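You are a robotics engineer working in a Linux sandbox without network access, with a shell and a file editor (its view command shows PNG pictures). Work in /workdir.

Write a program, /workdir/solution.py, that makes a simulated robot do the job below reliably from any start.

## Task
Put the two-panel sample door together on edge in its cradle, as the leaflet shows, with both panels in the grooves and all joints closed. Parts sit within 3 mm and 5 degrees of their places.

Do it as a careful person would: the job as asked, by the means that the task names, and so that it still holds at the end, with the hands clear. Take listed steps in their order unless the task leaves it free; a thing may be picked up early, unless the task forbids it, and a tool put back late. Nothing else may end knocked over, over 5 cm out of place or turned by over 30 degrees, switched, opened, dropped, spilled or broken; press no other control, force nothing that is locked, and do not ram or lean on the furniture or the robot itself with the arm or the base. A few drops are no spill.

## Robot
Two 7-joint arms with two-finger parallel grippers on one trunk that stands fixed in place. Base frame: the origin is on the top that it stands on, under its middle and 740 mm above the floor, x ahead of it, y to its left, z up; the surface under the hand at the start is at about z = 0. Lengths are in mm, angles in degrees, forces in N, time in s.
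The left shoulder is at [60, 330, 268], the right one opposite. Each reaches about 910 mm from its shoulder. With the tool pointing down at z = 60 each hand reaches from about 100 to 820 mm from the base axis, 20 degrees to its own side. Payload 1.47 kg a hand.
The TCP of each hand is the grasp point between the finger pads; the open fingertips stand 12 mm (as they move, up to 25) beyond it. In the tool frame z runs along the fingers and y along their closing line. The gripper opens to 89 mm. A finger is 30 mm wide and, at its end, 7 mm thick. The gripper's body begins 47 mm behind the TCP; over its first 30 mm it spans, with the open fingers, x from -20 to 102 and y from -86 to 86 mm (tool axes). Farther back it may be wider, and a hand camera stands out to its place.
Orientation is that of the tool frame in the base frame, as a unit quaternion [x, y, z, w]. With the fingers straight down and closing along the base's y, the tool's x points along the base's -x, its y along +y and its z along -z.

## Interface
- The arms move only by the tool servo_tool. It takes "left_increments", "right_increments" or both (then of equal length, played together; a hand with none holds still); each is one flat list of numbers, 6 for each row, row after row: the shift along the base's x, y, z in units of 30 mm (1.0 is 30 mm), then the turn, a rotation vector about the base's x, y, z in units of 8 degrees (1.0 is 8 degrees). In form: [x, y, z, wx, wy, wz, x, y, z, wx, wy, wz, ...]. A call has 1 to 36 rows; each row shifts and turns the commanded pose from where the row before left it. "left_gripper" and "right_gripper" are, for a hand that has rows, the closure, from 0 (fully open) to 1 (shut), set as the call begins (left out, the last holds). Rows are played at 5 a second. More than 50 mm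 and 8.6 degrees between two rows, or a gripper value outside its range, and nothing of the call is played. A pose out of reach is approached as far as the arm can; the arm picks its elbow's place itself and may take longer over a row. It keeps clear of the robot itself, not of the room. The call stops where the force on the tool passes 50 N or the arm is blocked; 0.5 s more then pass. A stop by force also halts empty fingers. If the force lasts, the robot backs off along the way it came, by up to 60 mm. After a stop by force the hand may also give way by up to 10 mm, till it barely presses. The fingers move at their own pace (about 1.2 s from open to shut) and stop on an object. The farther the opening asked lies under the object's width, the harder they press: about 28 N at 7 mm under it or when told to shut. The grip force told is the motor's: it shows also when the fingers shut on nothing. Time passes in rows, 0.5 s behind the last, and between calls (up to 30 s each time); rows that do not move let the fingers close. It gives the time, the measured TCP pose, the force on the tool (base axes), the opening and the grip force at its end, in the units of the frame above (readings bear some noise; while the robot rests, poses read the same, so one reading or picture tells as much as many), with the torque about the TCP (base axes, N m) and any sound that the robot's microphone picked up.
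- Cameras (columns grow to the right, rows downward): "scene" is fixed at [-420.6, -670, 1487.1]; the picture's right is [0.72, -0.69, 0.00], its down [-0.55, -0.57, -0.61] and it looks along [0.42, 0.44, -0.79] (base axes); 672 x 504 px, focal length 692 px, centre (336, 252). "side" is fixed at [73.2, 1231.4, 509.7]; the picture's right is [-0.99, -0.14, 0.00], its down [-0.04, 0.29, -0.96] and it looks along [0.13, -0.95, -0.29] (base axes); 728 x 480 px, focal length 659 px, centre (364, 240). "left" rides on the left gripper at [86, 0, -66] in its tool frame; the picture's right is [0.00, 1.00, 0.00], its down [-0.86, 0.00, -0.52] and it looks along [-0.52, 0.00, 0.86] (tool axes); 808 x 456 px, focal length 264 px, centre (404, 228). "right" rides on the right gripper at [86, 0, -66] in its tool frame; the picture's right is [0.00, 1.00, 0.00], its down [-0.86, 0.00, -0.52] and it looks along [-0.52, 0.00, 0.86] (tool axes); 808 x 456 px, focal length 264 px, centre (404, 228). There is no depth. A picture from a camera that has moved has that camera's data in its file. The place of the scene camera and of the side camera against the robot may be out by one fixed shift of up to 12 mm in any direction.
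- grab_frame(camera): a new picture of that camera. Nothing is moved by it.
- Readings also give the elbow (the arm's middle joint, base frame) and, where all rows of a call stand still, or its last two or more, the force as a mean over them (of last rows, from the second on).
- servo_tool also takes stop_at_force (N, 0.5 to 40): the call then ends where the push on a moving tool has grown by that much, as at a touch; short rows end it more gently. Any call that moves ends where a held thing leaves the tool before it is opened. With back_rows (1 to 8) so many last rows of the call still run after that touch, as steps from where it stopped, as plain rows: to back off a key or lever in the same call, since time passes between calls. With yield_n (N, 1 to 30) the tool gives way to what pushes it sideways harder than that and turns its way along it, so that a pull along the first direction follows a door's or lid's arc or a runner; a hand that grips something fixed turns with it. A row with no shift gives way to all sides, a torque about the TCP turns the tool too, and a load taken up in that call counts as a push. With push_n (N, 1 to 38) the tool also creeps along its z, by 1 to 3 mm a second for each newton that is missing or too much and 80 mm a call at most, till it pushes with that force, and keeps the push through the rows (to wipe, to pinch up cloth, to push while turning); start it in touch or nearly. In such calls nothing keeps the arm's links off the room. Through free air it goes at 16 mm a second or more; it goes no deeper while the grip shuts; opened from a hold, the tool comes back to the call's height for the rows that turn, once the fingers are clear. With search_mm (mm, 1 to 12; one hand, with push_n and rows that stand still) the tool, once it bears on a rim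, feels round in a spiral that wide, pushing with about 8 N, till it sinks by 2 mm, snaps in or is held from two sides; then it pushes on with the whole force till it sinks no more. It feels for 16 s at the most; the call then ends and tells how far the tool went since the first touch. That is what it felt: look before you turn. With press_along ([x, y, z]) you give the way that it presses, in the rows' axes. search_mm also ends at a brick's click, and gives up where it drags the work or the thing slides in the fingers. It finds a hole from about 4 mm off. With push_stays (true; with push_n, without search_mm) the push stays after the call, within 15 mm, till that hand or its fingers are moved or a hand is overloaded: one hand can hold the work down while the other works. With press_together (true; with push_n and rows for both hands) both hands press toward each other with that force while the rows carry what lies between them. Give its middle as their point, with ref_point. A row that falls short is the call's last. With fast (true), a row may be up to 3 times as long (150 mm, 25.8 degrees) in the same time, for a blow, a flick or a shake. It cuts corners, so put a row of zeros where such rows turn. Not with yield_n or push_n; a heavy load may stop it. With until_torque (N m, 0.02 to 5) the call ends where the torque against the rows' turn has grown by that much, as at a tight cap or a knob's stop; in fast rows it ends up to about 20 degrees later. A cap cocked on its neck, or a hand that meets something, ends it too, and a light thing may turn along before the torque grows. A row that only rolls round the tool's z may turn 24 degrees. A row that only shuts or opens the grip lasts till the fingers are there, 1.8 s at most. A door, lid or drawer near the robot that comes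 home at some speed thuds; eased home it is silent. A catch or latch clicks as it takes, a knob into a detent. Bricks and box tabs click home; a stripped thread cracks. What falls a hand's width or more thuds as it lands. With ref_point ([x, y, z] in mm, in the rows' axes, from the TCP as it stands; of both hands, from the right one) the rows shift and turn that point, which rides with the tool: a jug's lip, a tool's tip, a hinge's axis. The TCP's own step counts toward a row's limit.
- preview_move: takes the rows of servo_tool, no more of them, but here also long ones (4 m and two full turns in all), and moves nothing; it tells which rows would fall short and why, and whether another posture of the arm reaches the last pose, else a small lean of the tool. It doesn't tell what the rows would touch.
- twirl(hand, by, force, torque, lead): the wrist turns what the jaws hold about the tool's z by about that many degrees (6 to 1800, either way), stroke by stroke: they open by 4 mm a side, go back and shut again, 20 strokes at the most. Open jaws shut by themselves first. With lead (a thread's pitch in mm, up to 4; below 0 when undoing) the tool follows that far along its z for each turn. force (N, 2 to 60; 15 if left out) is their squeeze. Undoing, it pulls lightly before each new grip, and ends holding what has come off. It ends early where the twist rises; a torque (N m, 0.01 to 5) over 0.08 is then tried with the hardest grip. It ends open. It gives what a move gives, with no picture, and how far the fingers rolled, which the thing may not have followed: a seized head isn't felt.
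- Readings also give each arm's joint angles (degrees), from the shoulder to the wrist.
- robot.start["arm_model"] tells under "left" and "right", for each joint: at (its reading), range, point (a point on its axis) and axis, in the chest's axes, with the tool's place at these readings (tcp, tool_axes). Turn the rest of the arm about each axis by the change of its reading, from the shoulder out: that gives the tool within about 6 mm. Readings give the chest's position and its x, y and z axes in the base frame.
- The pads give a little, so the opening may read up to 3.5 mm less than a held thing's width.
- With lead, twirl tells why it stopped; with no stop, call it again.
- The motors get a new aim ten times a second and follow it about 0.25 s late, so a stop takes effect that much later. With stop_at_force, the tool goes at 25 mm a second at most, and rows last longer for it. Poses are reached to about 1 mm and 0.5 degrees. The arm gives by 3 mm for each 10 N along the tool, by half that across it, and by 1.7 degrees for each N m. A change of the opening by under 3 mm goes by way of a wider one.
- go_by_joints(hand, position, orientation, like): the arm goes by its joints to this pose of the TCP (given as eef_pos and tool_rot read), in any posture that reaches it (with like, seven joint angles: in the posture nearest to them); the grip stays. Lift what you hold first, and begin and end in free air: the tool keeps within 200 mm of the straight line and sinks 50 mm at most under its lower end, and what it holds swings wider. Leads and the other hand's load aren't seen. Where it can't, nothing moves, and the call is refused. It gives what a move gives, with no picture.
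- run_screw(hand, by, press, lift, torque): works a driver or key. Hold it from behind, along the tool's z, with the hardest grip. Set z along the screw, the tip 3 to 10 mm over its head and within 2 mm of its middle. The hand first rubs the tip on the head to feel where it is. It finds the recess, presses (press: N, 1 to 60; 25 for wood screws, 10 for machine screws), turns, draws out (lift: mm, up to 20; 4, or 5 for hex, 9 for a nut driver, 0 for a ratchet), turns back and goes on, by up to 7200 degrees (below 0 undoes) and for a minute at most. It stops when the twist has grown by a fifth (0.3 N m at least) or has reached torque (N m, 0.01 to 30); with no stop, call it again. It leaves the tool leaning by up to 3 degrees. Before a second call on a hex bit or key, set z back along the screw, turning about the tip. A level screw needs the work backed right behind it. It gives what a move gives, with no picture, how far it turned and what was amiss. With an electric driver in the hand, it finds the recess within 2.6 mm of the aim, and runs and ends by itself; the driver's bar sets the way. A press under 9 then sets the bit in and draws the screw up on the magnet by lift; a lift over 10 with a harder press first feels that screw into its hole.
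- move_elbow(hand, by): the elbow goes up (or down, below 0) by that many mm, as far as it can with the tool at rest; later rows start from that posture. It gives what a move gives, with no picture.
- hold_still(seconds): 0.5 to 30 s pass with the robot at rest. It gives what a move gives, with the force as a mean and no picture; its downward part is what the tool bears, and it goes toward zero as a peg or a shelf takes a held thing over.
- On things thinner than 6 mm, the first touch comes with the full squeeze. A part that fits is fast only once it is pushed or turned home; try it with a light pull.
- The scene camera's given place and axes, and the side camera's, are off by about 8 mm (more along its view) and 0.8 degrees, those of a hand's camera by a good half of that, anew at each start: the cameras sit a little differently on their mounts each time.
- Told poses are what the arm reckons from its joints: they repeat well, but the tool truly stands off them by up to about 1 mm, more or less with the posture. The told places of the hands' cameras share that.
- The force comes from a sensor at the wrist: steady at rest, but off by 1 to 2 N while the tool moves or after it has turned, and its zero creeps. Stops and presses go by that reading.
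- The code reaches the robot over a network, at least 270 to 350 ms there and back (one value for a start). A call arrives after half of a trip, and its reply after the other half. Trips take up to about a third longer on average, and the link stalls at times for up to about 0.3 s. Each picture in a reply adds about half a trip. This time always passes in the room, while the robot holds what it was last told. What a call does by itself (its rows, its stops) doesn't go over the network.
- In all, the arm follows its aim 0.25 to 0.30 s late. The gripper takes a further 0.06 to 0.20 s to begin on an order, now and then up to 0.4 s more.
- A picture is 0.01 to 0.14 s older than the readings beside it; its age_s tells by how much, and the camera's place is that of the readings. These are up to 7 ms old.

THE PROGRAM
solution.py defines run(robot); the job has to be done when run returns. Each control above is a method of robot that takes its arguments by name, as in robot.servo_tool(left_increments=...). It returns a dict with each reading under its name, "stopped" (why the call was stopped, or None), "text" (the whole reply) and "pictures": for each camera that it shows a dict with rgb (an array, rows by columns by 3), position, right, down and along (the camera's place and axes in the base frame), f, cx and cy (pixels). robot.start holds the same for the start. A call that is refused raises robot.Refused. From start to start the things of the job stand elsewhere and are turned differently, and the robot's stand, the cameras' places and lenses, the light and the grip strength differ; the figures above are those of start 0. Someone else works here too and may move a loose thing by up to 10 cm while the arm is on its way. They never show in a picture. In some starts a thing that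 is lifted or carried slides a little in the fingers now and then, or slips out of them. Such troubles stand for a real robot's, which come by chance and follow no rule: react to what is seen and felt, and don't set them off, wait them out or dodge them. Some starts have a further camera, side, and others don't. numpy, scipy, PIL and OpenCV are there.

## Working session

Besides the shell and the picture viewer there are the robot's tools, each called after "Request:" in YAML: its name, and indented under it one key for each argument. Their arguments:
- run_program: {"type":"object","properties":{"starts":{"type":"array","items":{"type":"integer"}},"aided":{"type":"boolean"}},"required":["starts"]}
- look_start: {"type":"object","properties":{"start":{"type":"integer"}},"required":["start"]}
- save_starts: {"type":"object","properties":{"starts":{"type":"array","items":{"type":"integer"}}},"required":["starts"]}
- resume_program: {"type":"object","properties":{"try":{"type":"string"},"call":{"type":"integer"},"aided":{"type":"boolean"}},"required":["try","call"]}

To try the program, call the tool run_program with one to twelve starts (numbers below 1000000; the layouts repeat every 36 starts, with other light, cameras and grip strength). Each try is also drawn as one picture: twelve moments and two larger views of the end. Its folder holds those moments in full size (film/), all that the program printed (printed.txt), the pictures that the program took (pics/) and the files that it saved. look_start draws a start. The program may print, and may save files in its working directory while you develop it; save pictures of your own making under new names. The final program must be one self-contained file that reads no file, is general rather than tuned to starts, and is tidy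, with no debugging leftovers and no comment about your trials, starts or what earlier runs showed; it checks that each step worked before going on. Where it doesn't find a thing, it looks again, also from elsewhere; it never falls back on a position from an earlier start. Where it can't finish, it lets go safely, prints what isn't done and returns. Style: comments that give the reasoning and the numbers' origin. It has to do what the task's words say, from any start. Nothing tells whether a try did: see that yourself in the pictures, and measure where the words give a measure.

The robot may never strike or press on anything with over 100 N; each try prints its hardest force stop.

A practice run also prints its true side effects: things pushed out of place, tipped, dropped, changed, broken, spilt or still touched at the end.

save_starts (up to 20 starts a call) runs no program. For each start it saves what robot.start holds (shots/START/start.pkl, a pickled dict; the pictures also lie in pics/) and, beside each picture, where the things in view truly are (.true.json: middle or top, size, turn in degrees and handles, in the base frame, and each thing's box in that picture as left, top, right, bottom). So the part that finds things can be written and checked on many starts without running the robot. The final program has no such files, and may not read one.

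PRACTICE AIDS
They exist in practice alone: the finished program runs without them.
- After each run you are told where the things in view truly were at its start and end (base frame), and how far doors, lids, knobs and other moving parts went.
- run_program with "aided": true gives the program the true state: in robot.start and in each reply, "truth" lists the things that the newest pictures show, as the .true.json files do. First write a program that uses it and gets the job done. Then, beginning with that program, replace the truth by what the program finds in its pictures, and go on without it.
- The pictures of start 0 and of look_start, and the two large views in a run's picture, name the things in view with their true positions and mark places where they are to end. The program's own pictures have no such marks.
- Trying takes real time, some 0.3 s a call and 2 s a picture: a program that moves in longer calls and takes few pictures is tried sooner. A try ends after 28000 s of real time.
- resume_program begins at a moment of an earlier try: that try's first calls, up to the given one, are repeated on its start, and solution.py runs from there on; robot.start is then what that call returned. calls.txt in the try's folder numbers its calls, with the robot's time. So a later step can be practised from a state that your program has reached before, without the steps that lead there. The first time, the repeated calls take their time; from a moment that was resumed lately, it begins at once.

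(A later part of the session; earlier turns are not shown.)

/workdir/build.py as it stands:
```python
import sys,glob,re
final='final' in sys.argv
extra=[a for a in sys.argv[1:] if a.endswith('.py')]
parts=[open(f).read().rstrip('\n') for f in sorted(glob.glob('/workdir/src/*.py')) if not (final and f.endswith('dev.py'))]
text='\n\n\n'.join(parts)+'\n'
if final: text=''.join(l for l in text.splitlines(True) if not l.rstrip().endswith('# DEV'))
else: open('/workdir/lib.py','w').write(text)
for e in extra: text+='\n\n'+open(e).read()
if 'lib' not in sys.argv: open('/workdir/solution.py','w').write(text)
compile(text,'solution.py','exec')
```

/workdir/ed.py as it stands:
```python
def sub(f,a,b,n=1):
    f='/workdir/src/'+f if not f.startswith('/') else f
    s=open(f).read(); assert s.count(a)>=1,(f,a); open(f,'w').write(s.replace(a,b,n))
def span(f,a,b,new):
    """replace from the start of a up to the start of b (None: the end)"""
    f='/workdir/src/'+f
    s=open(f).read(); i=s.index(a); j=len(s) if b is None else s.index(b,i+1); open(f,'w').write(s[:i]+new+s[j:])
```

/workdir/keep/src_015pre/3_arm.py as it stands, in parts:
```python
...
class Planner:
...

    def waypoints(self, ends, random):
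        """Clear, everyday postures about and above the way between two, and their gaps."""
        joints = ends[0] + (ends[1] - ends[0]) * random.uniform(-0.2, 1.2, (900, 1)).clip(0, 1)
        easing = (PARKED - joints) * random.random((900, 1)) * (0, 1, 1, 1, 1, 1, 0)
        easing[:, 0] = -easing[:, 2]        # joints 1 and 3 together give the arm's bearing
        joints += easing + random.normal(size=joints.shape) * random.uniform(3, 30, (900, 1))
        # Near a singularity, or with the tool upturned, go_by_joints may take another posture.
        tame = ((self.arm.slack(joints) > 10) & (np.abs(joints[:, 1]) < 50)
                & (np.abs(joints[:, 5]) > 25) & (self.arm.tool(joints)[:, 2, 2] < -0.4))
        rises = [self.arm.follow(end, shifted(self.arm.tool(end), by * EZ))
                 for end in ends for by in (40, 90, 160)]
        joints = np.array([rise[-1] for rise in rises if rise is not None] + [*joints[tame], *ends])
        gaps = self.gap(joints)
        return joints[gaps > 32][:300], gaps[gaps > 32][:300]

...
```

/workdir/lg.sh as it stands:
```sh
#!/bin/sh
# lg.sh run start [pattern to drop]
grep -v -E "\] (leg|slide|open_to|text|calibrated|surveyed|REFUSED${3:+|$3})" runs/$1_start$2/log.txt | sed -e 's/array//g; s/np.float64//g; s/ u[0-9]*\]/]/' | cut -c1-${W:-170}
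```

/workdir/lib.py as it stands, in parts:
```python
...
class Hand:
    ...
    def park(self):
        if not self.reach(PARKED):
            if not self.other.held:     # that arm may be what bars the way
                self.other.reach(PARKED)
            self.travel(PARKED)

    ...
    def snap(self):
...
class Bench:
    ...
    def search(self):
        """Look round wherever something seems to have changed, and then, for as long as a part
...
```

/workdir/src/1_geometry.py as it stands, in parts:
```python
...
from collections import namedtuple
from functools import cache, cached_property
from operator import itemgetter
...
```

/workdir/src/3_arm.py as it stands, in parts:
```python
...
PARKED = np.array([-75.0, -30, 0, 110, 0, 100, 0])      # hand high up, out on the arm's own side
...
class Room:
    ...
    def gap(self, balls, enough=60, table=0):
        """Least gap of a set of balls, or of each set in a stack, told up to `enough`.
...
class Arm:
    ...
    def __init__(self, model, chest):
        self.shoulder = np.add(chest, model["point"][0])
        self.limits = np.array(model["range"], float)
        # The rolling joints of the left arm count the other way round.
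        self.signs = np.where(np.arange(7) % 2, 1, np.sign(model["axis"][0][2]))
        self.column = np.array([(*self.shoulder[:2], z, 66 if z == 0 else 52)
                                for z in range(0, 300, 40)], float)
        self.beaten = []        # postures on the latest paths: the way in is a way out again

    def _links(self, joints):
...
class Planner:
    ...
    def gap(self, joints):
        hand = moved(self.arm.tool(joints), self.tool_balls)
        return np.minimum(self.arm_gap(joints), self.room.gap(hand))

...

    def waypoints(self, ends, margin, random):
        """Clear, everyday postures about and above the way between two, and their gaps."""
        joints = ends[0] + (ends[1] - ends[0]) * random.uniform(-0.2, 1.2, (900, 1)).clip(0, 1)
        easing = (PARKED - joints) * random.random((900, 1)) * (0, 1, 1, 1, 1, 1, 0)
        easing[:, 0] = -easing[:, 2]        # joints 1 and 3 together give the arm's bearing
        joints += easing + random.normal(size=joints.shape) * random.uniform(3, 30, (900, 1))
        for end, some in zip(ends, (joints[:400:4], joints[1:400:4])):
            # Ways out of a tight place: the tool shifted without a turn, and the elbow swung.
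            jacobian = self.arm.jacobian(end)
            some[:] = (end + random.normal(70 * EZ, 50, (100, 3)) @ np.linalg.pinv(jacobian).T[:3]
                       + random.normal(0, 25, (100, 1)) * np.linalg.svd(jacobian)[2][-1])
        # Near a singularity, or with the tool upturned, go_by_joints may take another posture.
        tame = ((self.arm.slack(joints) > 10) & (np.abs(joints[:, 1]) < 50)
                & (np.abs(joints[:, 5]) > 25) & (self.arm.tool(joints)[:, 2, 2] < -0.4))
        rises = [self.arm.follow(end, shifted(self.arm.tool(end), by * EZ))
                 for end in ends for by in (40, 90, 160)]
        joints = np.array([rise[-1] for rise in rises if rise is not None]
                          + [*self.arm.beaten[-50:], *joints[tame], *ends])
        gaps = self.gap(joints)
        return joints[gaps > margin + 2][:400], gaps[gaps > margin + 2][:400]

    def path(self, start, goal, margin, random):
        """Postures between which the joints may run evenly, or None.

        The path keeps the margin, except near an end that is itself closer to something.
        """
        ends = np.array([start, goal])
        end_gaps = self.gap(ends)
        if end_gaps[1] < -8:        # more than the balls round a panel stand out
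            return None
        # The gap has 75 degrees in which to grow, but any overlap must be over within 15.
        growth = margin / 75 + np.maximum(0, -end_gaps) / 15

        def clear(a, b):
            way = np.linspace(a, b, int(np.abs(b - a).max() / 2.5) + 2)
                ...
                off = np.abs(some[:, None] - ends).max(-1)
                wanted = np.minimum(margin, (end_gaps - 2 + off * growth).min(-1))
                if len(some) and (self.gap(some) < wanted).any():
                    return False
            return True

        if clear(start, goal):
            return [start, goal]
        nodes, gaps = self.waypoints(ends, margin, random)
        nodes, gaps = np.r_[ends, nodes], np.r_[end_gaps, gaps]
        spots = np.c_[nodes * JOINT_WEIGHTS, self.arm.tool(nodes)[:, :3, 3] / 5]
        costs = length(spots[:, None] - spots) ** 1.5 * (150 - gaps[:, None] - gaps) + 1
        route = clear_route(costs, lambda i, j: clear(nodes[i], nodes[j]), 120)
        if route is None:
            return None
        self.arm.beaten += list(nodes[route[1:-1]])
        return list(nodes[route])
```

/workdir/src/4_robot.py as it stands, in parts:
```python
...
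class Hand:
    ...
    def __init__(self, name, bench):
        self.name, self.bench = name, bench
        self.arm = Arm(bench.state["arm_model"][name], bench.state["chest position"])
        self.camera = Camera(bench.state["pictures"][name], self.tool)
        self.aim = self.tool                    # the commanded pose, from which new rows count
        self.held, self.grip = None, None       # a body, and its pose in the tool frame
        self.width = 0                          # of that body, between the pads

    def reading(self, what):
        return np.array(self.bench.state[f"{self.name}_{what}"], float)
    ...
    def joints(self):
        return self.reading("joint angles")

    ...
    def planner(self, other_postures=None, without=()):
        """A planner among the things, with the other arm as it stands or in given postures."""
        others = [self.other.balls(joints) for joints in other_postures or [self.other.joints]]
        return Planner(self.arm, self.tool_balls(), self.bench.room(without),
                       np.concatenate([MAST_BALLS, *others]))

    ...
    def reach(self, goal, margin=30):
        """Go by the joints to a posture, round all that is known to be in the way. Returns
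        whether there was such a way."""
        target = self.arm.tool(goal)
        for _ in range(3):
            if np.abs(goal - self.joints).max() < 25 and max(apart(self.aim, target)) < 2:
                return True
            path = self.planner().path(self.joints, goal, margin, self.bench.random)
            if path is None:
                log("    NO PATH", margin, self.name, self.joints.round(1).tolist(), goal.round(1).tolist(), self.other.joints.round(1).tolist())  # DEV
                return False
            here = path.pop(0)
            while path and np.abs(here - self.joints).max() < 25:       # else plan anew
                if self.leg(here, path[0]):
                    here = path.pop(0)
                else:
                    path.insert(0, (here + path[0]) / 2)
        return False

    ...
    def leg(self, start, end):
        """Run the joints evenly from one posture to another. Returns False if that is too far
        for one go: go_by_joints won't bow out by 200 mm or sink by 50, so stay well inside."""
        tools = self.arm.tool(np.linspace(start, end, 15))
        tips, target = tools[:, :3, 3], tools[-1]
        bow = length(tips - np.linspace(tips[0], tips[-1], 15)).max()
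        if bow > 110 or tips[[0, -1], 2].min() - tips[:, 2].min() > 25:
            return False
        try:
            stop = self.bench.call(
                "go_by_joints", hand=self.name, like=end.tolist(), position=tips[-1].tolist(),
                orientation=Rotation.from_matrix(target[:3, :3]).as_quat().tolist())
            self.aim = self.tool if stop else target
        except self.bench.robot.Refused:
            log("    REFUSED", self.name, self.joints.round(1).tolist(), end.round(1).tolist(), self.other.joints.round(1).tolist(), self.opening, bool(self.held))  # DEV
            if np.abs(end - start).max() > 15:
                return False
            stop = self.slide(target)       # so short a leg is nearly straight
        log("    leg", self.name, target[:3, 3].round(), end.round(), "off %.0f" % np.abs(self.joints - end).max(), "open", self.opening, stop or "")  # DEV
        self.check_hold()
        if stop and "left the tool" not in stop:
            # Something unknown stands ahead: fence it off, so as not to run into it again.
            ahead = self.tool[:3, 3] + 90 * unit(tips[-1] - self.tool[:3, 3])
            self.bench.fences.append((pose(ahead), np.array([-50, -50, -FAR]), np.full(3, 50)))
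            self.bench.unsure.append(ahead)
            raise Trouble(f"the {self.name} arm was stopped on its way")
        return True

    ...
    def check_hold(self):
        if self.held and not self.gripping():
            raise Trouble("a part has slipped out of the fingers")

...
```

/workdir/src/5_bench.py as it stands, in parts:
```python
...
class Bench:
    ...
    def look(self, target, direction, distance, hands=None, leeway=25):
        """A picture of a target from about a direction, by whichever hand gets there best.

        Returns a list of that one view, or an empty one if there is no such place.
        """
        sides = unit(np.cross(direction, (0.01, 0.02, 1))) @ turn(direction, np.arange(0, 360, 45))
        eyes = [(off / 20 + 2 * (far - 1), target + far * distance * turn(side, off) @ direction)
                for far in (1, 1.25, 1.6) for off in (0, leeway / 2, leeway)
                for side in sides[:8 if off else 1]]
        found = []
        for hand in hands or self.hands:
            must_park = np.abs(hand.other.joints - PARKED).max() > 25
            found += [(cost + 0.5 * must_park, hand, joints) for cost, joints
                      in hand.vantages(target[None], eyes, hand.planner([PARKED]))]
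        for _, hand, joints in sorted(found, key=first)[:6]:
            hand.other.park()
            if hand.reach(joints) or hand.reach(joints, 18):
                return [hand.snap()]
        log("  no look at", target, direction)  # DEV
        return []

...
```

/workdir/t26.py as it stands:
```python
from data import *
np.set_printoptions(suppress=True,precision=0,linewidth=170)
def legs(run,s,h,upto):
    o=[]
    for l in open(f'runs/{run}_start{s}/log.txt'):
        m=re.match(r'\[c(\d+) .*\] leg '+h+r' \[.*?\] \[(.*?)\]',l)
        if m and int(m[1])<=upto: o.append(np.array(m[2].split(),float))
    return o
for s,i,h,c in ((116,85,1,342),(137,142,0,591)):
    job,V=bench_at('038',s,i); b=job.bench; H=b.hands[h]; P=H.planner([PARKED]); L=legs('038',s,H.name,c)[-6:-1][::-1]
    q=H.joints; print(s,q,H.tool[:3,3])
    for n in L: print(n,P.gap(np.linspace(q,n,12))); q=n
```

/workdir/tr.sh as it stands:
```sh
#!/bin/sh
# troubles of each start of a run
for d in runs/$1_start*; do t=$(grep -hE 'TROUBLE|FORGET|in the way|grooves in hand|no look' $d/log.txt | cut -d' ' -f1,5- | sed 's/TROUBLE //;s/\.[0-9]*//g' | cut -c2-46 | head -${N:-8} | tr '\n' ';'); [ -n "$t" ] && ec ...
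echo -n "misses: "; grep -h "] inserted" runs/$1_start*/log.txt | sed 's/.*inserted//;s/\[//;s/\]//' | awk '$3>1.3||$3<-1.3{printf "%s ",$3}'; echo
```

```bash
cd /workdir && cat > e.py <<'E'
from ed import *
sub('3_arm.py','''        self.beaten = []        # postures on the latest paths: the way in is a way out again
''','''        self.beaten = []        # postures on the latest paths, which may well serve again
''')
sub('3_arm.py','''    def waypoints(self, ends, margin, random):
        """Clear, everyday postures about and above the way between two, and their gaps."""
''','''    def waypoints(self, ends, random):
        """Everyday postures about and above the way between two."""
''')
span('3_arm.py','''        joints = np.array([rise[-1] for rise in rises''','''        ends = np.array([start, goal])''','''        return ([rise[-1] for rise in rises if rise is not None]
                + [*self.arm.beaten[-50:], *joints[tame]])

    def path(self, start, goal, margin, random, stops=None):
        """Postures between which the joints may run evenly, or None. They are picked from the
        given stops, or else from random ones.

        The path keeps the margin, except near an end that is itself closer to something.
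        """
''')
sub('3_arm.py','''        nodes, gaps = self.waypoints(ends, margin, random)
        nodes, gaps = np.r_[ends, nodes], np.r_[end_gaps, gaps]
''','''        nodes = np.array([*ends, *(stops or self.waypoints(ends, random))])
        gaps = self.gap(nodes)
        kept = np.r_[0, 1, 2 + np.flatnonzero(gaps[2:] > margin + 2)[:400]]
        nodes, gaps = nodes[kept], gaps[kept]
''')
sub('3_arm.py','clear(nodes[i], nodes[j]), 120)','clear(nodes[i], nodes[j]), 500 if stops else 120)')
sub('4_robot.py','''        self.width = 0                          # of that body, between the pads
''','''        self.width = 0                          # of that body, between the pads
        self.trail = []                         # the postures that it has passed through
''')
sub('4_robot.py','''            path = self.planner().path(self.joints, goal, margin, self.bench.random)
''','''            search = partial(self.planner().path, self.joints, goal, margin, self.bench.random)
            # A random search may miss the one narrow way by which the arm has come.
            path = search() or search([PARKED, *self.trail[-15:], *self.arm.beaten[-15:]])
''')
sub('4_robot.py','''        self.check_hold()
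        if stop and "left the tool" not in stop:''','''        self.trail.append(start)
        self.check_hold()
        if stop and "left the tool" not in stop:''')
sub('1_geometry.py','import cache, cached_property','import cache, cached_property, partial')
E
python3 e.py; python3 build.py; cat >> t26.py <<'E'
    for m in (30,22,15,12):
        t=time.time(); p=P.path(H.joints,PARKED,m,b.random,[PARKED]+legs('038',s,H.name,c)[-30:-1]); print(m,p and len(p),round(time.time()-t,1))
        t=time.time(); p=P.path(H.joints,PARKED,m,b.random); print('  random',p and len(p),round(time.time()-t,1)); H.arm.beaten=[]
E
python3 t26.py | grep -v '^\['; for x in 015_start53 016_start65 035_start31; do grep -B2 "finds no clear" runs/$x/log.txt | cut -c1-220 | head -3; done
```

```text
116 [  5. -46. 110. 109. -34.  83.  44.] [-26. 120. 271.]
30 None 0.2
  random None 1.0
22 None 0.2
  random None 0.8
15 5 0.1
  random None 0.9
12 5 0.1
  random None 0.9
137 [  1.  37.  89. 130. -76.  51. -16.] [ 153. -177.  153.]
30 None 0.2
  random None 1.0
22 None 0.2
  random None 0.9
15 4 0.1
  random None 0.8
12 4 0.1
  random None 0.9
[c425 p98 t899 u157] NO PATH 15 left [77.7, 20.9, -2.1, 116.6, 8.6, 28.0, -19.8] [84.9, -18.5, -24.8, 128.4, -0.4, 55.4, -29.4] [-72.5, -30.1, -1.5, 110.0, -0.8, 100.0, 0.9]
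[c425 p98 t899 u158] NO PATH 12 left [77.7, 20.9, -2.1, 116.6, 8.6, 28.0, -19.8] [84.9, -18.5, -24.8, 128.4, -0.4, 55.4, -29.4] [-72.5, -30.1, -1.5, 110.0, -0.8, 100.0, 0.9]
[c425 p98 t899 u158] TROUBLE the left arm finds no clear way
[c492 p126 t1058 u251] NO PATH 15 left [1.8, 37.4, 88.0, 129.4, -76.4, 51.1, -16.4] [-75.0, -30.0, 0.0, 110.0, 0.0, 100.0, 0.0] [-75.6, -29.8, 0.6, 109.8, 0.2, 100.2, -0.1]
[c492 p126 t1058 u252] NO PATH 12 left [1.8, 37.4, 88.0, 129.4, -76.4, 51.1, -16.4] [-75.0, -30.0, 0.0, 110.0, 0.0, 100.0, 0.0] [-75.6, -29.8, 0.6, 109.8, 0.2, 100.2, -0.1]
[c492 p126 t1058 u252] TROUBLE the left arm finds no clear way
[c1450 p331 t2941 u456] NO PATH 15 left [-71.9, -30.0, -1.9, 109.9, -1.0, 100.0, 1.0] [-19.7, 31.5, 74.9, 115.2, 5.2, 22.9, 126.6] [-72.0, -29.7, -1.9, 109.8, -0.9, 100.1, 1.2]
[c1450 p331 t2941 u458] NO PATH 12 left [-71.9, -30.0, -1.9, 109.9, -1.0, 100.0, 1.0] [-19.7, 31.5, 74.9, 115.2, 5.2, 22.9, 126.6] [-72.0, -29.7, -1.9, 109.8, -0.9, 100.1, 1.2]
[c1450 p331 t2941 u458] TROUBLE the left arm finds no clear way
```

```bash
cd /workdir && cat > e.py <<'E'
from ed import *
sub('5_bench.py','''                return [hand.snap()]
''','''                return [hand.snap()]
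            hand.park()     # it may be hemmed in where it is
''')
E
python3 e.py; python3 build.py; W=175 ./lg.sh 038 122 "doubt|held|watcher|searched|leaflet|NO PATH|inserted" | head -50; echo; for d in runs/03[678]_start*; do grep "] grooves (" $d/log.txt | tail -1 | python3 -c "
import sys,re,numpy as np
a=[np.array(eval(x)) for x in re.findall(r'array\((\[.*?\])\)',sys.stdin.read())][1::2]
g=np.array([x.min() for x in a]); t=g.argmax()
print('%.1f'%min([np.ptp(np.sort(g)[-2:])]+[np.ptp(x) for i,x in enumerate(a) if i!=t]),end=' ')"; done
```

```text
[c68 p19 t164] recheck rail 2 [552.06 92.52 9.09] (([-0.36, -0.2 , 0.67, 0.02, 0.4 , 0. ]), (0.81))
[c74 p21 t178] recheck rail 2 [334.72 281.91 9.1 ] (([ 0.18, -0.11, 0.7 , -0.59, 0.05, -0.01]), (0.84))
[c80 p23 t192] recheck rail 2 [266.14 10.65 16.2 ] (([-0.39, 0.17, 0.6 , -0.1 , -0.28, -0.04]), (0.87))
[c80 p23 t192] grooves (([552., 92., 10.]), ([1.09, 1.11])) (([335., 282., 10.]), ([-0.96, 1.15])) (([266., 11., 17.]), ([0., 0.]))
[c80 p23 t192] == advance bottom stile stile [194.4 58.62 22.26] wanted tilt 90
[c86 p25 t206] recheck stile 2 [194.4 58.62 22.26] (([-0.41, -0.31, 0.44, 0.09, -0.53, -0.07]), (0.94))
[c86 p25 t206] stile grooves [0. 2.53]
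[c86 p25 t206] pick right cost 0.86 tcp [ 0. 0. 12.25] z [ 0. -0. -1.] width 19.00 to [ 325. -130. 34.] 43.00 43.00
[c129 p37 t286] seated [ 0.01 -0.93 -0.11 0.01 0.07 0.08] [722. 783.]
[c129 p37 t286] grooves (([552., 92., 10.]), ([1.09, 1.11])) (([335., 282., 10.]), ([-0.96, 1.15])) (([266., 11., 17.]), ([0., 0.]))
[c129 p37 t286] == advance middle rail twin [551.69 92.32 9.76] wanted tilt 0
[c138 p39 t303] recheck twin 2 [551.69 92.32 9.76] (([ 0.67, 0.11, -0.55, -0.04, 0.21, 0.04]), (0.88))
[c138 p39 t303] pick right cost 3.49 tcp [19.36 0. -0.67] z [-0.87 0. 0.5 ] width 45.00 to [ 325. -130. 122.] 69.00 69.00
[c155 p43 t341] grooves in hand 0 [1.95 1.11]
[c163 p45 t356] grooves in hand 1 [1.95 1.11]
[c167 p47 t363] grooves in hand 1 [1.95 1.11]
[c187 p53 t398] seated [ 0.02 -0.26 -0.55 -0.02 -0. 0.05] [473. 508.]
[c205 p58 t432] grooves (([ 325., -130., 121.]), ([1.95, 1.11])) (([335., 282., 10.]), ([-0.96, 1.15])) (([266., 11., 17.]), ([0., 0.]))
[c205 p58 t432] == advance right end rail endrail [334.9 281.8 9.8] wanted tilt 0
[c212 p60 t449] recheck endrail 2 [334.9 281.8 9.8] (([-0.25, 0.32, -0. , 0.2 , -0.04, 0.01]), (0.86))
[c212 p60 t449] pick left cost 1.89 tcp [-17.92 0. 6.07] z [ 0.97 0. -0.26] width 45.00 to [470. 300. 10.] 69.00 69.00
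[c241 p67 t518] grooves (([ 325., -130., 121.]), ([1.95, 1.11])) (([470., 300., 10.]), ([-0.96, 1.15])) (([266., 11., 17.]), ([0., 0.]))
[c241 p67 t518] == advance right end rail endrail [470. 299.95 9.5 ] wanted tilt 0
[c247 p69 t530] recheck endrail 2 [470. 299.95 9.5 ] (([-0.2 , -0.28, 0.3 , -0.07, 0.04, -0.18]), (0.83))
[c247 p69 t530] pick right cost 6.03 tcp [-18.46 0. -5.53] z [0.71 0. 0.71] width 45.00 to [ 325. -278. 122.] 69.00 69.00
[c269 p73 t575] grooves in hand 1 [-0.96 2. ]
[c286 p79 t603] seated [ 0.54 -0.12 0.17 -0.02 0.05 0.1 ] [397. 434.]
[c286 p79 t603] grooves (([ 325., -130., 121.]), ([1.95, 1.11])) (([ 326., -278., 122.]), ([-0.96, 2. ])) (([266., 11., 17.]), ([0., 0.]))
[c286 p79 t603] == advance left end rail endrail [265.75 10.82 16.81] wanted tilt 19
[c296 p81 t625] recheck endrail 2 [265.75 10.82 16.81] (([ 0.67, -0.28, -0.68, 0.05, 0.1 , 0.04]), (0.79))
[c296 p81 t625] pick right cost 5.44 tcp [ 18.41 -4.93 -82.58] z [-0.97 0.26 -0. ] width 29.91 to [190. -20. 16.] 53.91 53.91
[c326 p88 t689] grooves (([ 325., -130., 121.]), ([1.95, 1.11])) (([ 326., -278., 122.]), ([-0.96, 2. ])) (([190., -20., 16.]), ([0., 0.]))
[c326 p88 t689] == advance left end rail endrail [190. -20.05 16.34] wanted tilt 19
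[c332 p90 t702] recheck endrail 2 [190. -20.05 16.34] (([-2.85, 1.06, -5.07, 0.86, 9.57, 0.56]), (0.66))
[c332 p90 t702] pick right cost 4.73 tcp [ 17.21 0. -82.58] z [-1. 0. -0.] width 29.20 to [190. 20. 10.] 53.20 53.20
[c362 p97 t776] grooves (([ 325., -130., 121.]), ([1.95, 1.11])) (([ 326., -278., 122.]), ([-0.96, 2. ])) (([190., 20., 10.]), ([0., 0.]))
[c362 p97 t776] == advance left end rail endrail [190. 19.95 9.5 ] wanted tilt 0
[c368 p99 t788] recheck endrail 2 [190. 19.95 9.5 ] (([ 1.16, -0.54, -0.31, -0.06, 0.03, -0.42]), (0.82))
[c368 p99 t788] pick right cost 3.79 tcp [19.36 0. -0.67] z [-0.87 0. 0.5 ] width 45.00 to [325. 17. 122.] 69.00 69.00
[c385 p103 t824] grooves in hand 0 [0.83 0. ]
[c393 p105 t838] grooves in hand 1 [ 0.83 -0.64]
[c393 p105 t838] TROUBLE a rail's grooves aren't where they seemed to be
[c420 p110 t897] grooves (([ 325., -130., 121.]), ([1.95, 1.11])) (([ 326., -278., 122.]), ([-0.96, 2. ])) (([191., 19., 9.]), ([-0.64, 0.83]))
[c420 p110 t897] == advance left end rail endrail [191.16 19.41 9.19] wanted tilt 0
[c426 p112 t910] recheck endrail 2 [191.16 19.41 9.19] (([ 0.16, -0.16, -0.02, 0.01, 0.06, -0.15]), (0.89))
[c426 p112 t910] pick right cost 4.32 tcp [-19.36 0. -0.67] z [0.87 0. 0.5 ] width 45.00 to [325. 17. 122.] 69.00 69.00
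[c454 p120 t961] seated [ 0.59 -0.55 -0.94 -0.07 0.04 0.03] [292. 317.]
[c454 p120 t961] grooves (([ 325., -130., 121.]), ([1.95, 1.11])) (([ 326., -278., 122.]), ([-0.96, 2. ])) (([326., 17., 121.]), ([-0.64, 0.83]))
[c454 p120 t961] == advance left panel panel [ 389.7 -449.64 78.51] wanted tilt 88
[c464 p122 t982] recheck panel 2 [ 389.7 -449.64 78.51] (([ 0.36, -0.14, -0.38, 0.02, -0.16, -0.19]), (0.84))

1.7 1.5 1.6 1.7 1.7 1.5 1.5 1.2 1.5 1.8 1.2 1.5 1.3 1.5 1.9 1.7 1.3 1.4 0.6 1.8 0.0 1.2 1.6 1.4 1.3 1.7 1.3 1.7 1.5 1.3 1.6 1.3 1.6 1.7 1.3 1.4 
```

```bash
cd /workdir && python3 build.py && cp -r src keep/src_039 && timeout 500 python3 mock.py 8 29 | tail -3
```

```text
8: 7/7 t704 pics98 picks7 cpu81 nopath1 nowatch0   
29: 7/7 t722 pics107 picks8 cpu136 nopath6 nowatch0   
```

Request:
run_program:
  starts: [144,145,146,147,148,149,150,151,152,153,154,155]

```text
start 144: the program ran to its end; ended at 974 s after 505 calls; force stops 0; side effects: none; picture: runs/039_start144/film.png
truly, at the start (base frame, mm): grooved door stile middle [170.0, 212.0, 23.0], turned -82.0 degrees; grooved door stile middle [262.0, -175.0, 23.0], turned -89.0 degrees; door end rail middle [451.0, 292.0, 16.0], turned 80.0 degrees; twin-grooved door rail middle [533.0, 228.0, 10.0], turned 172.0 degrees; door end rail middle [373.0, 219.0, 86.0], turned 73.0 degrees; small primed panel middle [320.0, -250.0, 78.0], turned -90.0 degrees; small primed panel middle [390.0, -250.0, 78.0], turned -90.0 degrees; leaflet middle [579.0, -181.0, 133.0], turned -99.0 degrees
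truly, at the end (base frame, mm): grooved door stile middle [325.0, 70.0, 35.0], turned 90.0 degrees; grooved door stile middle [325.0, 70.0, 210.0], turned -90.0 degrees; door end rail middle [325.0, -78.0, 122.0], turned 90.0 degrees; twin-grooved door rail middle [325.0, 70.0, 122.0], turned -90.0 degrees; door end rail middle [325.0, 218.0, 122.0], turned -89.0 degrees; small primed panel middle [325.0, -4.0, 121.0], turned -90.0 degrees; small primed panel middle [325.0, 144.0, 121.0], turned 90.0 degrees; thick washer middle [240.0, -695.0, 24.0], turned -90.0 degrees; thick washer middle [240.0, -745.0, 24.0], turned -90.0 degrees
The door is together.

start 145: the program ran to its end; ended at 892 s after 429 calls; force stops 0; side effects: none; picture: runs/039_start145/film.png
truly, at the start (base frame, mm): grooved door stile middle [202.0, 429.0, 23.0], turned 101.0 degrees; grooved door stile middle [167.0, -54.0, 23.0], turned -92.0 degrees; door end rail middle [473.0, 235.0, 10.0], turned 52.0 degrees; twin-grooved door rail middle [166.0, 197.0, 10.0], turned 87.0 degrees; door end rail middle [514.0, 120.0, 10.0], turned -135.0 degrees; small primed panel middle [321.0, -250.0, 78.0], turned -90.0 degrees; small primed panel middle [390.0, -250.0, 78.0], turned -90.0 degrees; leaflet middle [562.0, -274.0, 133.0], turned -84.0 degrees
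truly, at the end (base frame, mm): grooved door stile middle [325.0, 70.0, 35.0], turned -90.0 degrees; grooved door stile middle [325.0, 70.0, 210.0], turned 90.0 degrees; door end rail middle [325.0, 218.0, 122.0], turned -90.0 degrees; twin-grooved door rail middle [325.0, 70.0, 122.0], turned -90.0 degrees; door end rail middle [325.0, -78.0, 122.0], turned 90.0 degrees; small primed panel middle [325.0, -3.0, 121.0], turned -90.0 degrees; small primed panel middle [325.0, 144.0, 121.0], turned 90.0 degrees; thick washer middle [240.0, -695.0, 24.0], turned -90.0 degrees; thick washer middle [240.0, -745.0, 24.0], turned -90.0 degrees
The door is together.

start 146: the program ran to its end; ended at 1449 s after 697 calls; force stops 0; side effects: none; picture: runs/039_start146/film.png
truly, at the start (base frame, mm): grooved door stile middle [170.0, 239.0, 23.0], turned 99.0 degrees; grooved door stile middle [210.0, -167.0, 23.0], turned -101.0 degrees; door end rail middle [485.0, 39.0, 21.0], turned 115.0 degrees; twin-grooved door rail middle [521.0, 119.0, 10.0], turned -45.0 degrees; door end rail middle [240.0, 178.0, 23.0], turned -16.0 degrees; small primed panel middle [320.0, -300.0, 78.0], turned -90.0 degrees; small primed panel middle [390.0, -300.0, 78.0], turned -90.0 degrees; leaflet middle [574.0, -203.0, 133.0], turned -94.0 degrees
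truly, at the end (base frame, mm): grooved door stile middle [325.0, 20.0, 35.0], turned -90.0 degrees; grooved door stile middle [325.0, 20.0, 210.0], turned 90.0 degrees; door end rail middle [325.0, 168.0, 122.0], turned -90.0 degrees; twin-grooved door rail middle [325.0, 20.0, 122.0], turned 90.0 degrees; door end rail middle [325.0, -127.0, 122.0], turned 90.0 degrees; small primed panel middle [325.0, -53.0, 121.0], turned -90.0 degrees; small primed panel middle [325.0, 94.0, 121.0], turned 90.0 degrees; thick washer middle [240.0, -745.0, 24.0], turned -90.0 degrees
The door is together.

start 147: the program ran to its end; ended at 988 s after 494 calls; force stops 0; side effects: none; picture: runs/039_start147/film.png
truly, at the start (base frame, mm): grooved door stile middle [474.0, 148.0, 23.0], turned -118.0 degrees; grooved door stile middle [195.0, -136.0, 23.0], turned -98.0 degrees; door end rail middle [161.0, 120.0, 10.0], turned -82.0 degrees; twin-grooved door rail middle [400.0, 505.0, 10.0], turned -40.0 degrees; door end rail middle [210.0, 305.0, 10.0], turned 168.0 degrees; small primed panel middle [320.0, -300.0, 78.0], turned -90.0 degrees; small primed panel middle [390.0, -300.0, 78.0], turned -90.0 degrees; leaflet middle [556.0, -238.0, 133.0], turned -93.0 degrees
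truly, at the end (base frame, mm): grooved door stile middle [325.0, 20.0, 35.0], turned 90.0 degrees; grooved door stile middle [325.0, 21.0, 210.0], turned 90.0 degrees; door end rail middle [325.0, -127.0, 122.0], turned 90.0 degrees; twin-grooved door rail middle [325.0, 20.0, 122.0], turned 90.0 degrees; door end rail middle [325.0, 168.0, 122.0], turned -90.0 degrees; small primed panel middle [324.0, 94.0, 121.0], turned 90.0 degrees; small primed panel middle [325.0, -54.0, 121.0], turned 90.0 degrees; thick washer middle [240.0, -745.0, 24.0], turned -90.0 degrees
The door is together.

start 148: the program ran to its end; ended at 1286 s after 605 calls; force stops 0; side effects: none; picture: runs/039_start148/film.png
truly, at the start (base frame, mm): grooved door stile middle [252.0, 142.0, 23.0], turned -94.0 degrees; grooved door stile middle [230.0, -316.0, 23.0], turned -94.0 degrees; door end rail middle [101.0, -129.0, 10.0], turned 166.0 degrees; twin-grooved door rail middle [554.0, 28.0, 10.0], turned 126.0 degrees; door end rail middle [432.0, -105.0, 12.0], turned 67.0 degrees; small primed panel middle [320.0, -400.0, 78.0], turned -90.0 degrees; small primed panel middle [390.0, -400.0, 78.0], turned -90.0 degrees; leaflet middle [619.0, -372.0, 133.0], turned -91.0 degrees
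truly, at the end (base frame, mm): grooved door stile middle [325.0, -80.0, 35.0], turned -90.0 degrees; grooved door stile middle [326.0, -80.0, 210.0], turned -90.0 degrees; door end rail middle [325.0, 67.0, 122.0], turned -90.0 degrees; twin-grooved door rail middle [326.0, -80.0, 122.0], turned 90.0 degrees; door end rail middle [326.0, -227.0, 122.0], turned 90.0 degrees; small primed panel middle [325.0, -7.0, 121.0], turned -90.0 degrees; small primed panel middle [326.0, -153.0, 121.0], turned -90.0 degrees
The door is together.

start 149: the program ran to its end; ended at 930 s after 464 calls; force stops 0; side effects: none; picture: runs/039_start149/film.png
truly, at the start (base frame, mm): grooved door stile middle [361.0, 195.0, 23.0], turned -8.0 degrees; grooved door stile middle [213.0, -148.0, 23.0], turned -81.0 degrees; door end rail middle [114.0, 166.0, 10.0], turned 117.0 degrees; twin-grooved door rail middle [609.0, 238.0, 10.0], turned 26.0 degrees; door end rail middle [427.0, 32.0, 10.0], turned 7.0 degrees; small primed panel middle [321.0, -350.0, 78.0], turned -90.0 degrees; small primed panel middle [390.0, -350.0, 78.0], turned -90.0 degrees; leaflet middle [559.0, -359.0, 133.0], turned -90.0 degrees
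truly, at the end (base frame, mm): grooved door stile middle [325.0, -30.0, 35.0], turned -90.0 degrees; grooved door stile middle [325.0, -30.0, 210.0], turned 90.0 degrees; door end rail middle [325.0, 118.0, 122.0], turned -90.0 degrees; twin-grooved door rail middle [325.0, -30.0, 122.0], turned 90.0 degrees; door end rail middle [325.0, -177.0, 122.0], turned 90.0 degrees; small primed panel middle [325.0, -103.0, 121.0], turned -90.0 degrees; small primed panel middle [325.0, 44.0, 121.0], turned -90.0 degrees
The door is together.

start 150: the program ran to its end; ended at 833 s after 414 calls; force stops 0; side effects: none; picture: runs/039_start150/film.png
truly, at the start (base frame, mm): grooved door stile middle [171.0, 63.0, 23.0], turned -118.0 degrees; grooved door stile middle [191.0, -294.0, 23.0], turned -103.0 degrees; door end rail middle [348.0, 122.0, 33.0], turned -151.0 degrees; twin-grooved door rail middle [483.0, -95.0, 10.0], turned 52.0 degrees; door end rail middle [553.0, 202.0, 10.0], turned -10.0 degrees; small primed panel middle [321.0, -450.0, 78.0], turned -90.0 degrees; small primed panel middle [390.0, -450.0, 78.0], turned -90.0 degrees; leaflet middle [525.0, -450.0, 133.0], turned -90.0 degrees
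truly, at the end (base frame, mm): grooved door stile middle [325.0, -130.0, 35.0], turned -90.0 degrees; grooved door stile middle [325.0, -130.0, 210.0], turned -90.0 degrees; door end rail middle [325.0, 18.0, 122.0], turned -91.0 degrees; twin-grooved door rail middle [325.0, -130.0, 122.0], turned 90.0 degrees; door end rail middle [325.0, -278.0, 122.0], turned 89.0 degrees; small primed panel middle [325.0, -56.0, 121.0], turned -90.0 degrees; small primed panel middle [325.0, -204.0, 121.0], turned -90.0 degrees
The door is together.

start 151: the program ran to its end; ended at 985 s after 488 calls; force stops 0; side effects: none; picture: runs/039_start151/film.png
truly, at the start (base frame, mm): grooved door stile middle [259.0, 240.0, 23.0], turned -89.0 degrees; grooved door stile middle [181.0, -131.0, 23.0], turned -68.0 degrees; door end rail middle [264.0, 184.0, 55.0], turned -91.0 degrees; twin-grooved door rail middle [509.0, 224.0, 10.0], turned -99.0 degrees; door end rail middle [415.0, 48.0, 10.0], turned -163.0 degrees; small primed panel middle [321.0, -250.0, 78.0], turned -90.0 degrees; small primed panel middle [390.0, -250.0, 78.0], turned -90.0 degrees; leaflet middle [576.0, -115.0, 133.0], turned -90.0 degrees
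truly, at the end (base frame, mm): grooved door stile middle [325.0, 69.0, 35.0], turned 90.0 degrees; grooved door stile middle [325.0, 70.0, 210.0], turned -90.0 degrees; door end rail middle [325.0, 217.0, 122.0], turned -90.0 degrees; twin-grooved door rail middle [325.0, 70.0, 122.0], turned 90.0 degrees; door end rail middle [325.0, -78.0, 122.0], turned 90.0 degrees; small primed panel middle [325.0, -4.0, 121.0], turned -90.0 degrees; small primed panel middle [325.0, 143.0, 121.0], turned 90.0 degrees; thick washer middle [240.0, -695.0, 24.0], turned -90.0 degrees; thick washer middle [240.0, -745.0, 24.0], turned -90.0 degrees
The door is together.

start 152: the program ran to its end; ended at 933 s after 422 calls; force stops 0; side effects: none; picture: runs/039_start152/film.png
truly, at the start (base frame, mm): grooved door stile middle [207.0, 244.0, 23.0], turned -90.0 degrees; grooved door stile middle [176.0, -195.0, 23.0], turned -77.0 degrees; door end rail middle [403.0, 413.0, 10.0], turned 48.0 degrees; twin-grooved door rail middle [86.0, 171.0, 10.0], turned -135.0 degrees; door end rail middle [397.0, 146.0, 10.0], turned 12.0 degrees; small primed panel middle [270.0, -300.0, 78.0], turned -90.0 degrees; small primed panel middle [340.0, -300.0, 78.0], turned -90.0 degrees; leaflet middle [503.0, -245.0, 133.0], turned -84.0 degrees
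truly, at the end (base frame, mm): grooved door stile middle [275.0, 20.0, 35.0], turned 90.0 degrees; grooved door stile middle [275.0, 20.0, 210.0], turned 90.0 degrees; door end rail middle [275.0, 168.0, 122.0], turned -90.0 degrees; twin-grooved door rail middle [275.0, 20.0, 122.0], turned 90.0 degrees; door end rail middle [275.0, -127.0, 122.0], turned 90.0 degrees; small primed panel middle [275.0, 93.0, 121.0], turned 90.0 degrees; small primed panel middle [275.0, -54.0, 121.0], turned -90.0 degrees; thick washer middle [190.0, -745.0, 24.0], turned -90.0 degrees
The door is together.

start 153: the program ran to its end; ended at 1138 s after 526 calls; force stops 0; side effects: none; picture: runs/039_start153/film.png
truly, at the start (base frame, mm): grooved door stile middle [241.0, 298.0, 23.0], turned -86.0 degrees; grooved door stile middle [210.0, -88.0, 23.0], turned -70.0 degrees; door end rail middle [349.0, 555.0, 10.0], turned -11.0 degrees; twin-grooved door rail middle [47.0, 167.0, 10.0], turned -17.0 degrees; door end rail middle [92.0, 81.0, 10.0], turned -179.0 degrees; small primed panel middle [320.0, -250.0, 78.0], turned -90.0 degrees; small primed panel middle [390.0, -250.0, 78.0], turned -90.0 degrees; leaflet middle [560.0, -117.0, 133.0], turned -95.0 degrees
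truly, at the end (base frame, mm): grooved door stile middle [325.0, 69.0, 35.0], turned 90.0 degrees; grooved door stile middle [325.0, 69.0, 210.0], turned -90.0 degrees; door end rail middle [325.0, -78.0, 122.0], turned 90.0 degrees; twin-grooved door rail middle [325.0, 69.0, 122.0], turned 90.0 degrees; door end rail middle [325.0, 217.0, 122.0], turned -90.0 degrees; small primed panel middle [325.0, -4.0, 121.0], turned -90.0 degrees; small primed panel middle [325.0, 143.0, 121.0], turned -90.0 degrees; thick washer middle [240.0, -695.0, 24.0], turned -90.0 degrees; thick washer middle [240.0, -745.0, 24.0], turned -90.0 degrees
The door is together.

start 154: the program ran to its end; ended at 881 s after 424 calls; force stops 0; side effects: none; picture: runs/039_start154/film.png
truly, at the start (base frame, mm): grooved door stile middle [259.0, 621.0, 23.0], turned -90.0 degrees; grooved door stile middle [201.0, 161.0, 23.0], turned -107.0 degrees; door end rail middle [422.0, 661.0, 36.0], turned -17.0 degrees; twin-grooved door rail middle [193.0, 495.0, 10.0], turned -2.0 degrees; door end rail middle [59.0, 508.0, 10.0], turned -53.0 degrees; small primed panel middle [320.0, 50.0, 78.0], turned -90.0 degrees; small primed panel middle [390.0, 50.0, 78.0], turned -90.0 degrees; leaflet middle [557.0, 30.0, 133.0], turned -83.0 degrees
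truly, at the end (base frame, mm): grooved door stile middle [325.0, 370.0, 35.0], turned -90.0 degrees; grooved door stile middle [325.0, 370.0, 210.0], turned -90.0 degrees; door end rail middle [325.0, 222.0, 122.0], turned 90.0 degrees; twin-grooved door rail middle [325.0, 370.0, 122.0], turned 91.0 degrees; door end rail middle [325.0, 518.0, 122.0], turned -90.0 degrees; small primed panel middle [325.0, 296.0, 121.0], turned -90.0 degrees; small primed panel middle [325.0, 444.0, 121.0], turned -90.0 degrees
The door is together.

start 155: the program ran to its end; ended at 857 s after 414 calls; force stops 0; side effects: none; picture: runs/039_start155/film.png
truly, at the start (base frame, mm): grooved door stile middle [160.0, 66.0, 23.0], turned -75.0 degrees; grooved door stile middle [255.0, -209.0, 23.0], turned -87.0 degrees; door end rail middle [572.0, 214.0, 10.0], turned -24.0 degrees; twin-grooved door rail middle [479.0, 386.0, 10.0], turned 128.0 degrees; door end rail middle [537.0, -4.0, 10.0], turned 81.0 degrees; small primed panel middle [321.0, -350.0, 78.0], turned -90.0 degrees; small primed panel middle [390.0, -350.0, 78.0], turned -90.0 degrees; leaflet middle [542.0, -336.0, 133.0], turned -99.0 degrees
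truly, at the end (base frame, mm): grooved door stile middle [325.0, -31.0, 35.0], turned -90.0 degrees; grooved door stile middle [325.0, -31.0, 210.0], turned -90.0 degrees; door end rail middle [325.0, 117.0, 122.0], turned -90.0 degrees; twin-grooved door rail middle [325.0, -31.0, 122.0], turned -90.0 degrees; door end rail middle [326.0, -178.0, 122.0], turned 90.0 degrees; small primed panel middle [325.0, -104.0, 121.0], turned -89.0 degrees; small primed panel middle [325.0, 44.0, 121.0], turned 90.0 degrees
The door is together.
```

```bash
cd /workdir; sed -i 's/|in the way|grooves in hand//' tr.sh; ./tr.sh 039; df -h . | tail -1
```

```text
144: c96 something nearby has moved;
146: c113 a part has slipped out of the fingers;c114 FORGET stile [323 48 143];c244 a part has slipped out of the fingers;c245 FORGET endrail [485 38 90];c306 FORGET endrail [470 450 18];c466 something nearby has moved;c499 a part has slipped out of the fingers;c500 FORGET panel [326 94 325];
147: c303 FORGET panel [ 388 -299 78];c303 a part is no longer where it was;
148: c242 a part has slipped out of the fingers;c243 FORGET endrail [275 31 167];c290 a part has slipped out of the fingers;c291 FORGET endrail [143 -60 49];c385 a part has slipped out of the fingers;c386 FORGET panel [379 -75 292];
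153: c72 no look at [ 47 167 8] [-0 0 0];c147 no look at [ 46 166 8] [-0 0 0];
misses: 4.78 3.14 137.35 6.24 -2.78 5.01 -1.43 
/dev/vda        252G   12G   70G  14% /
```

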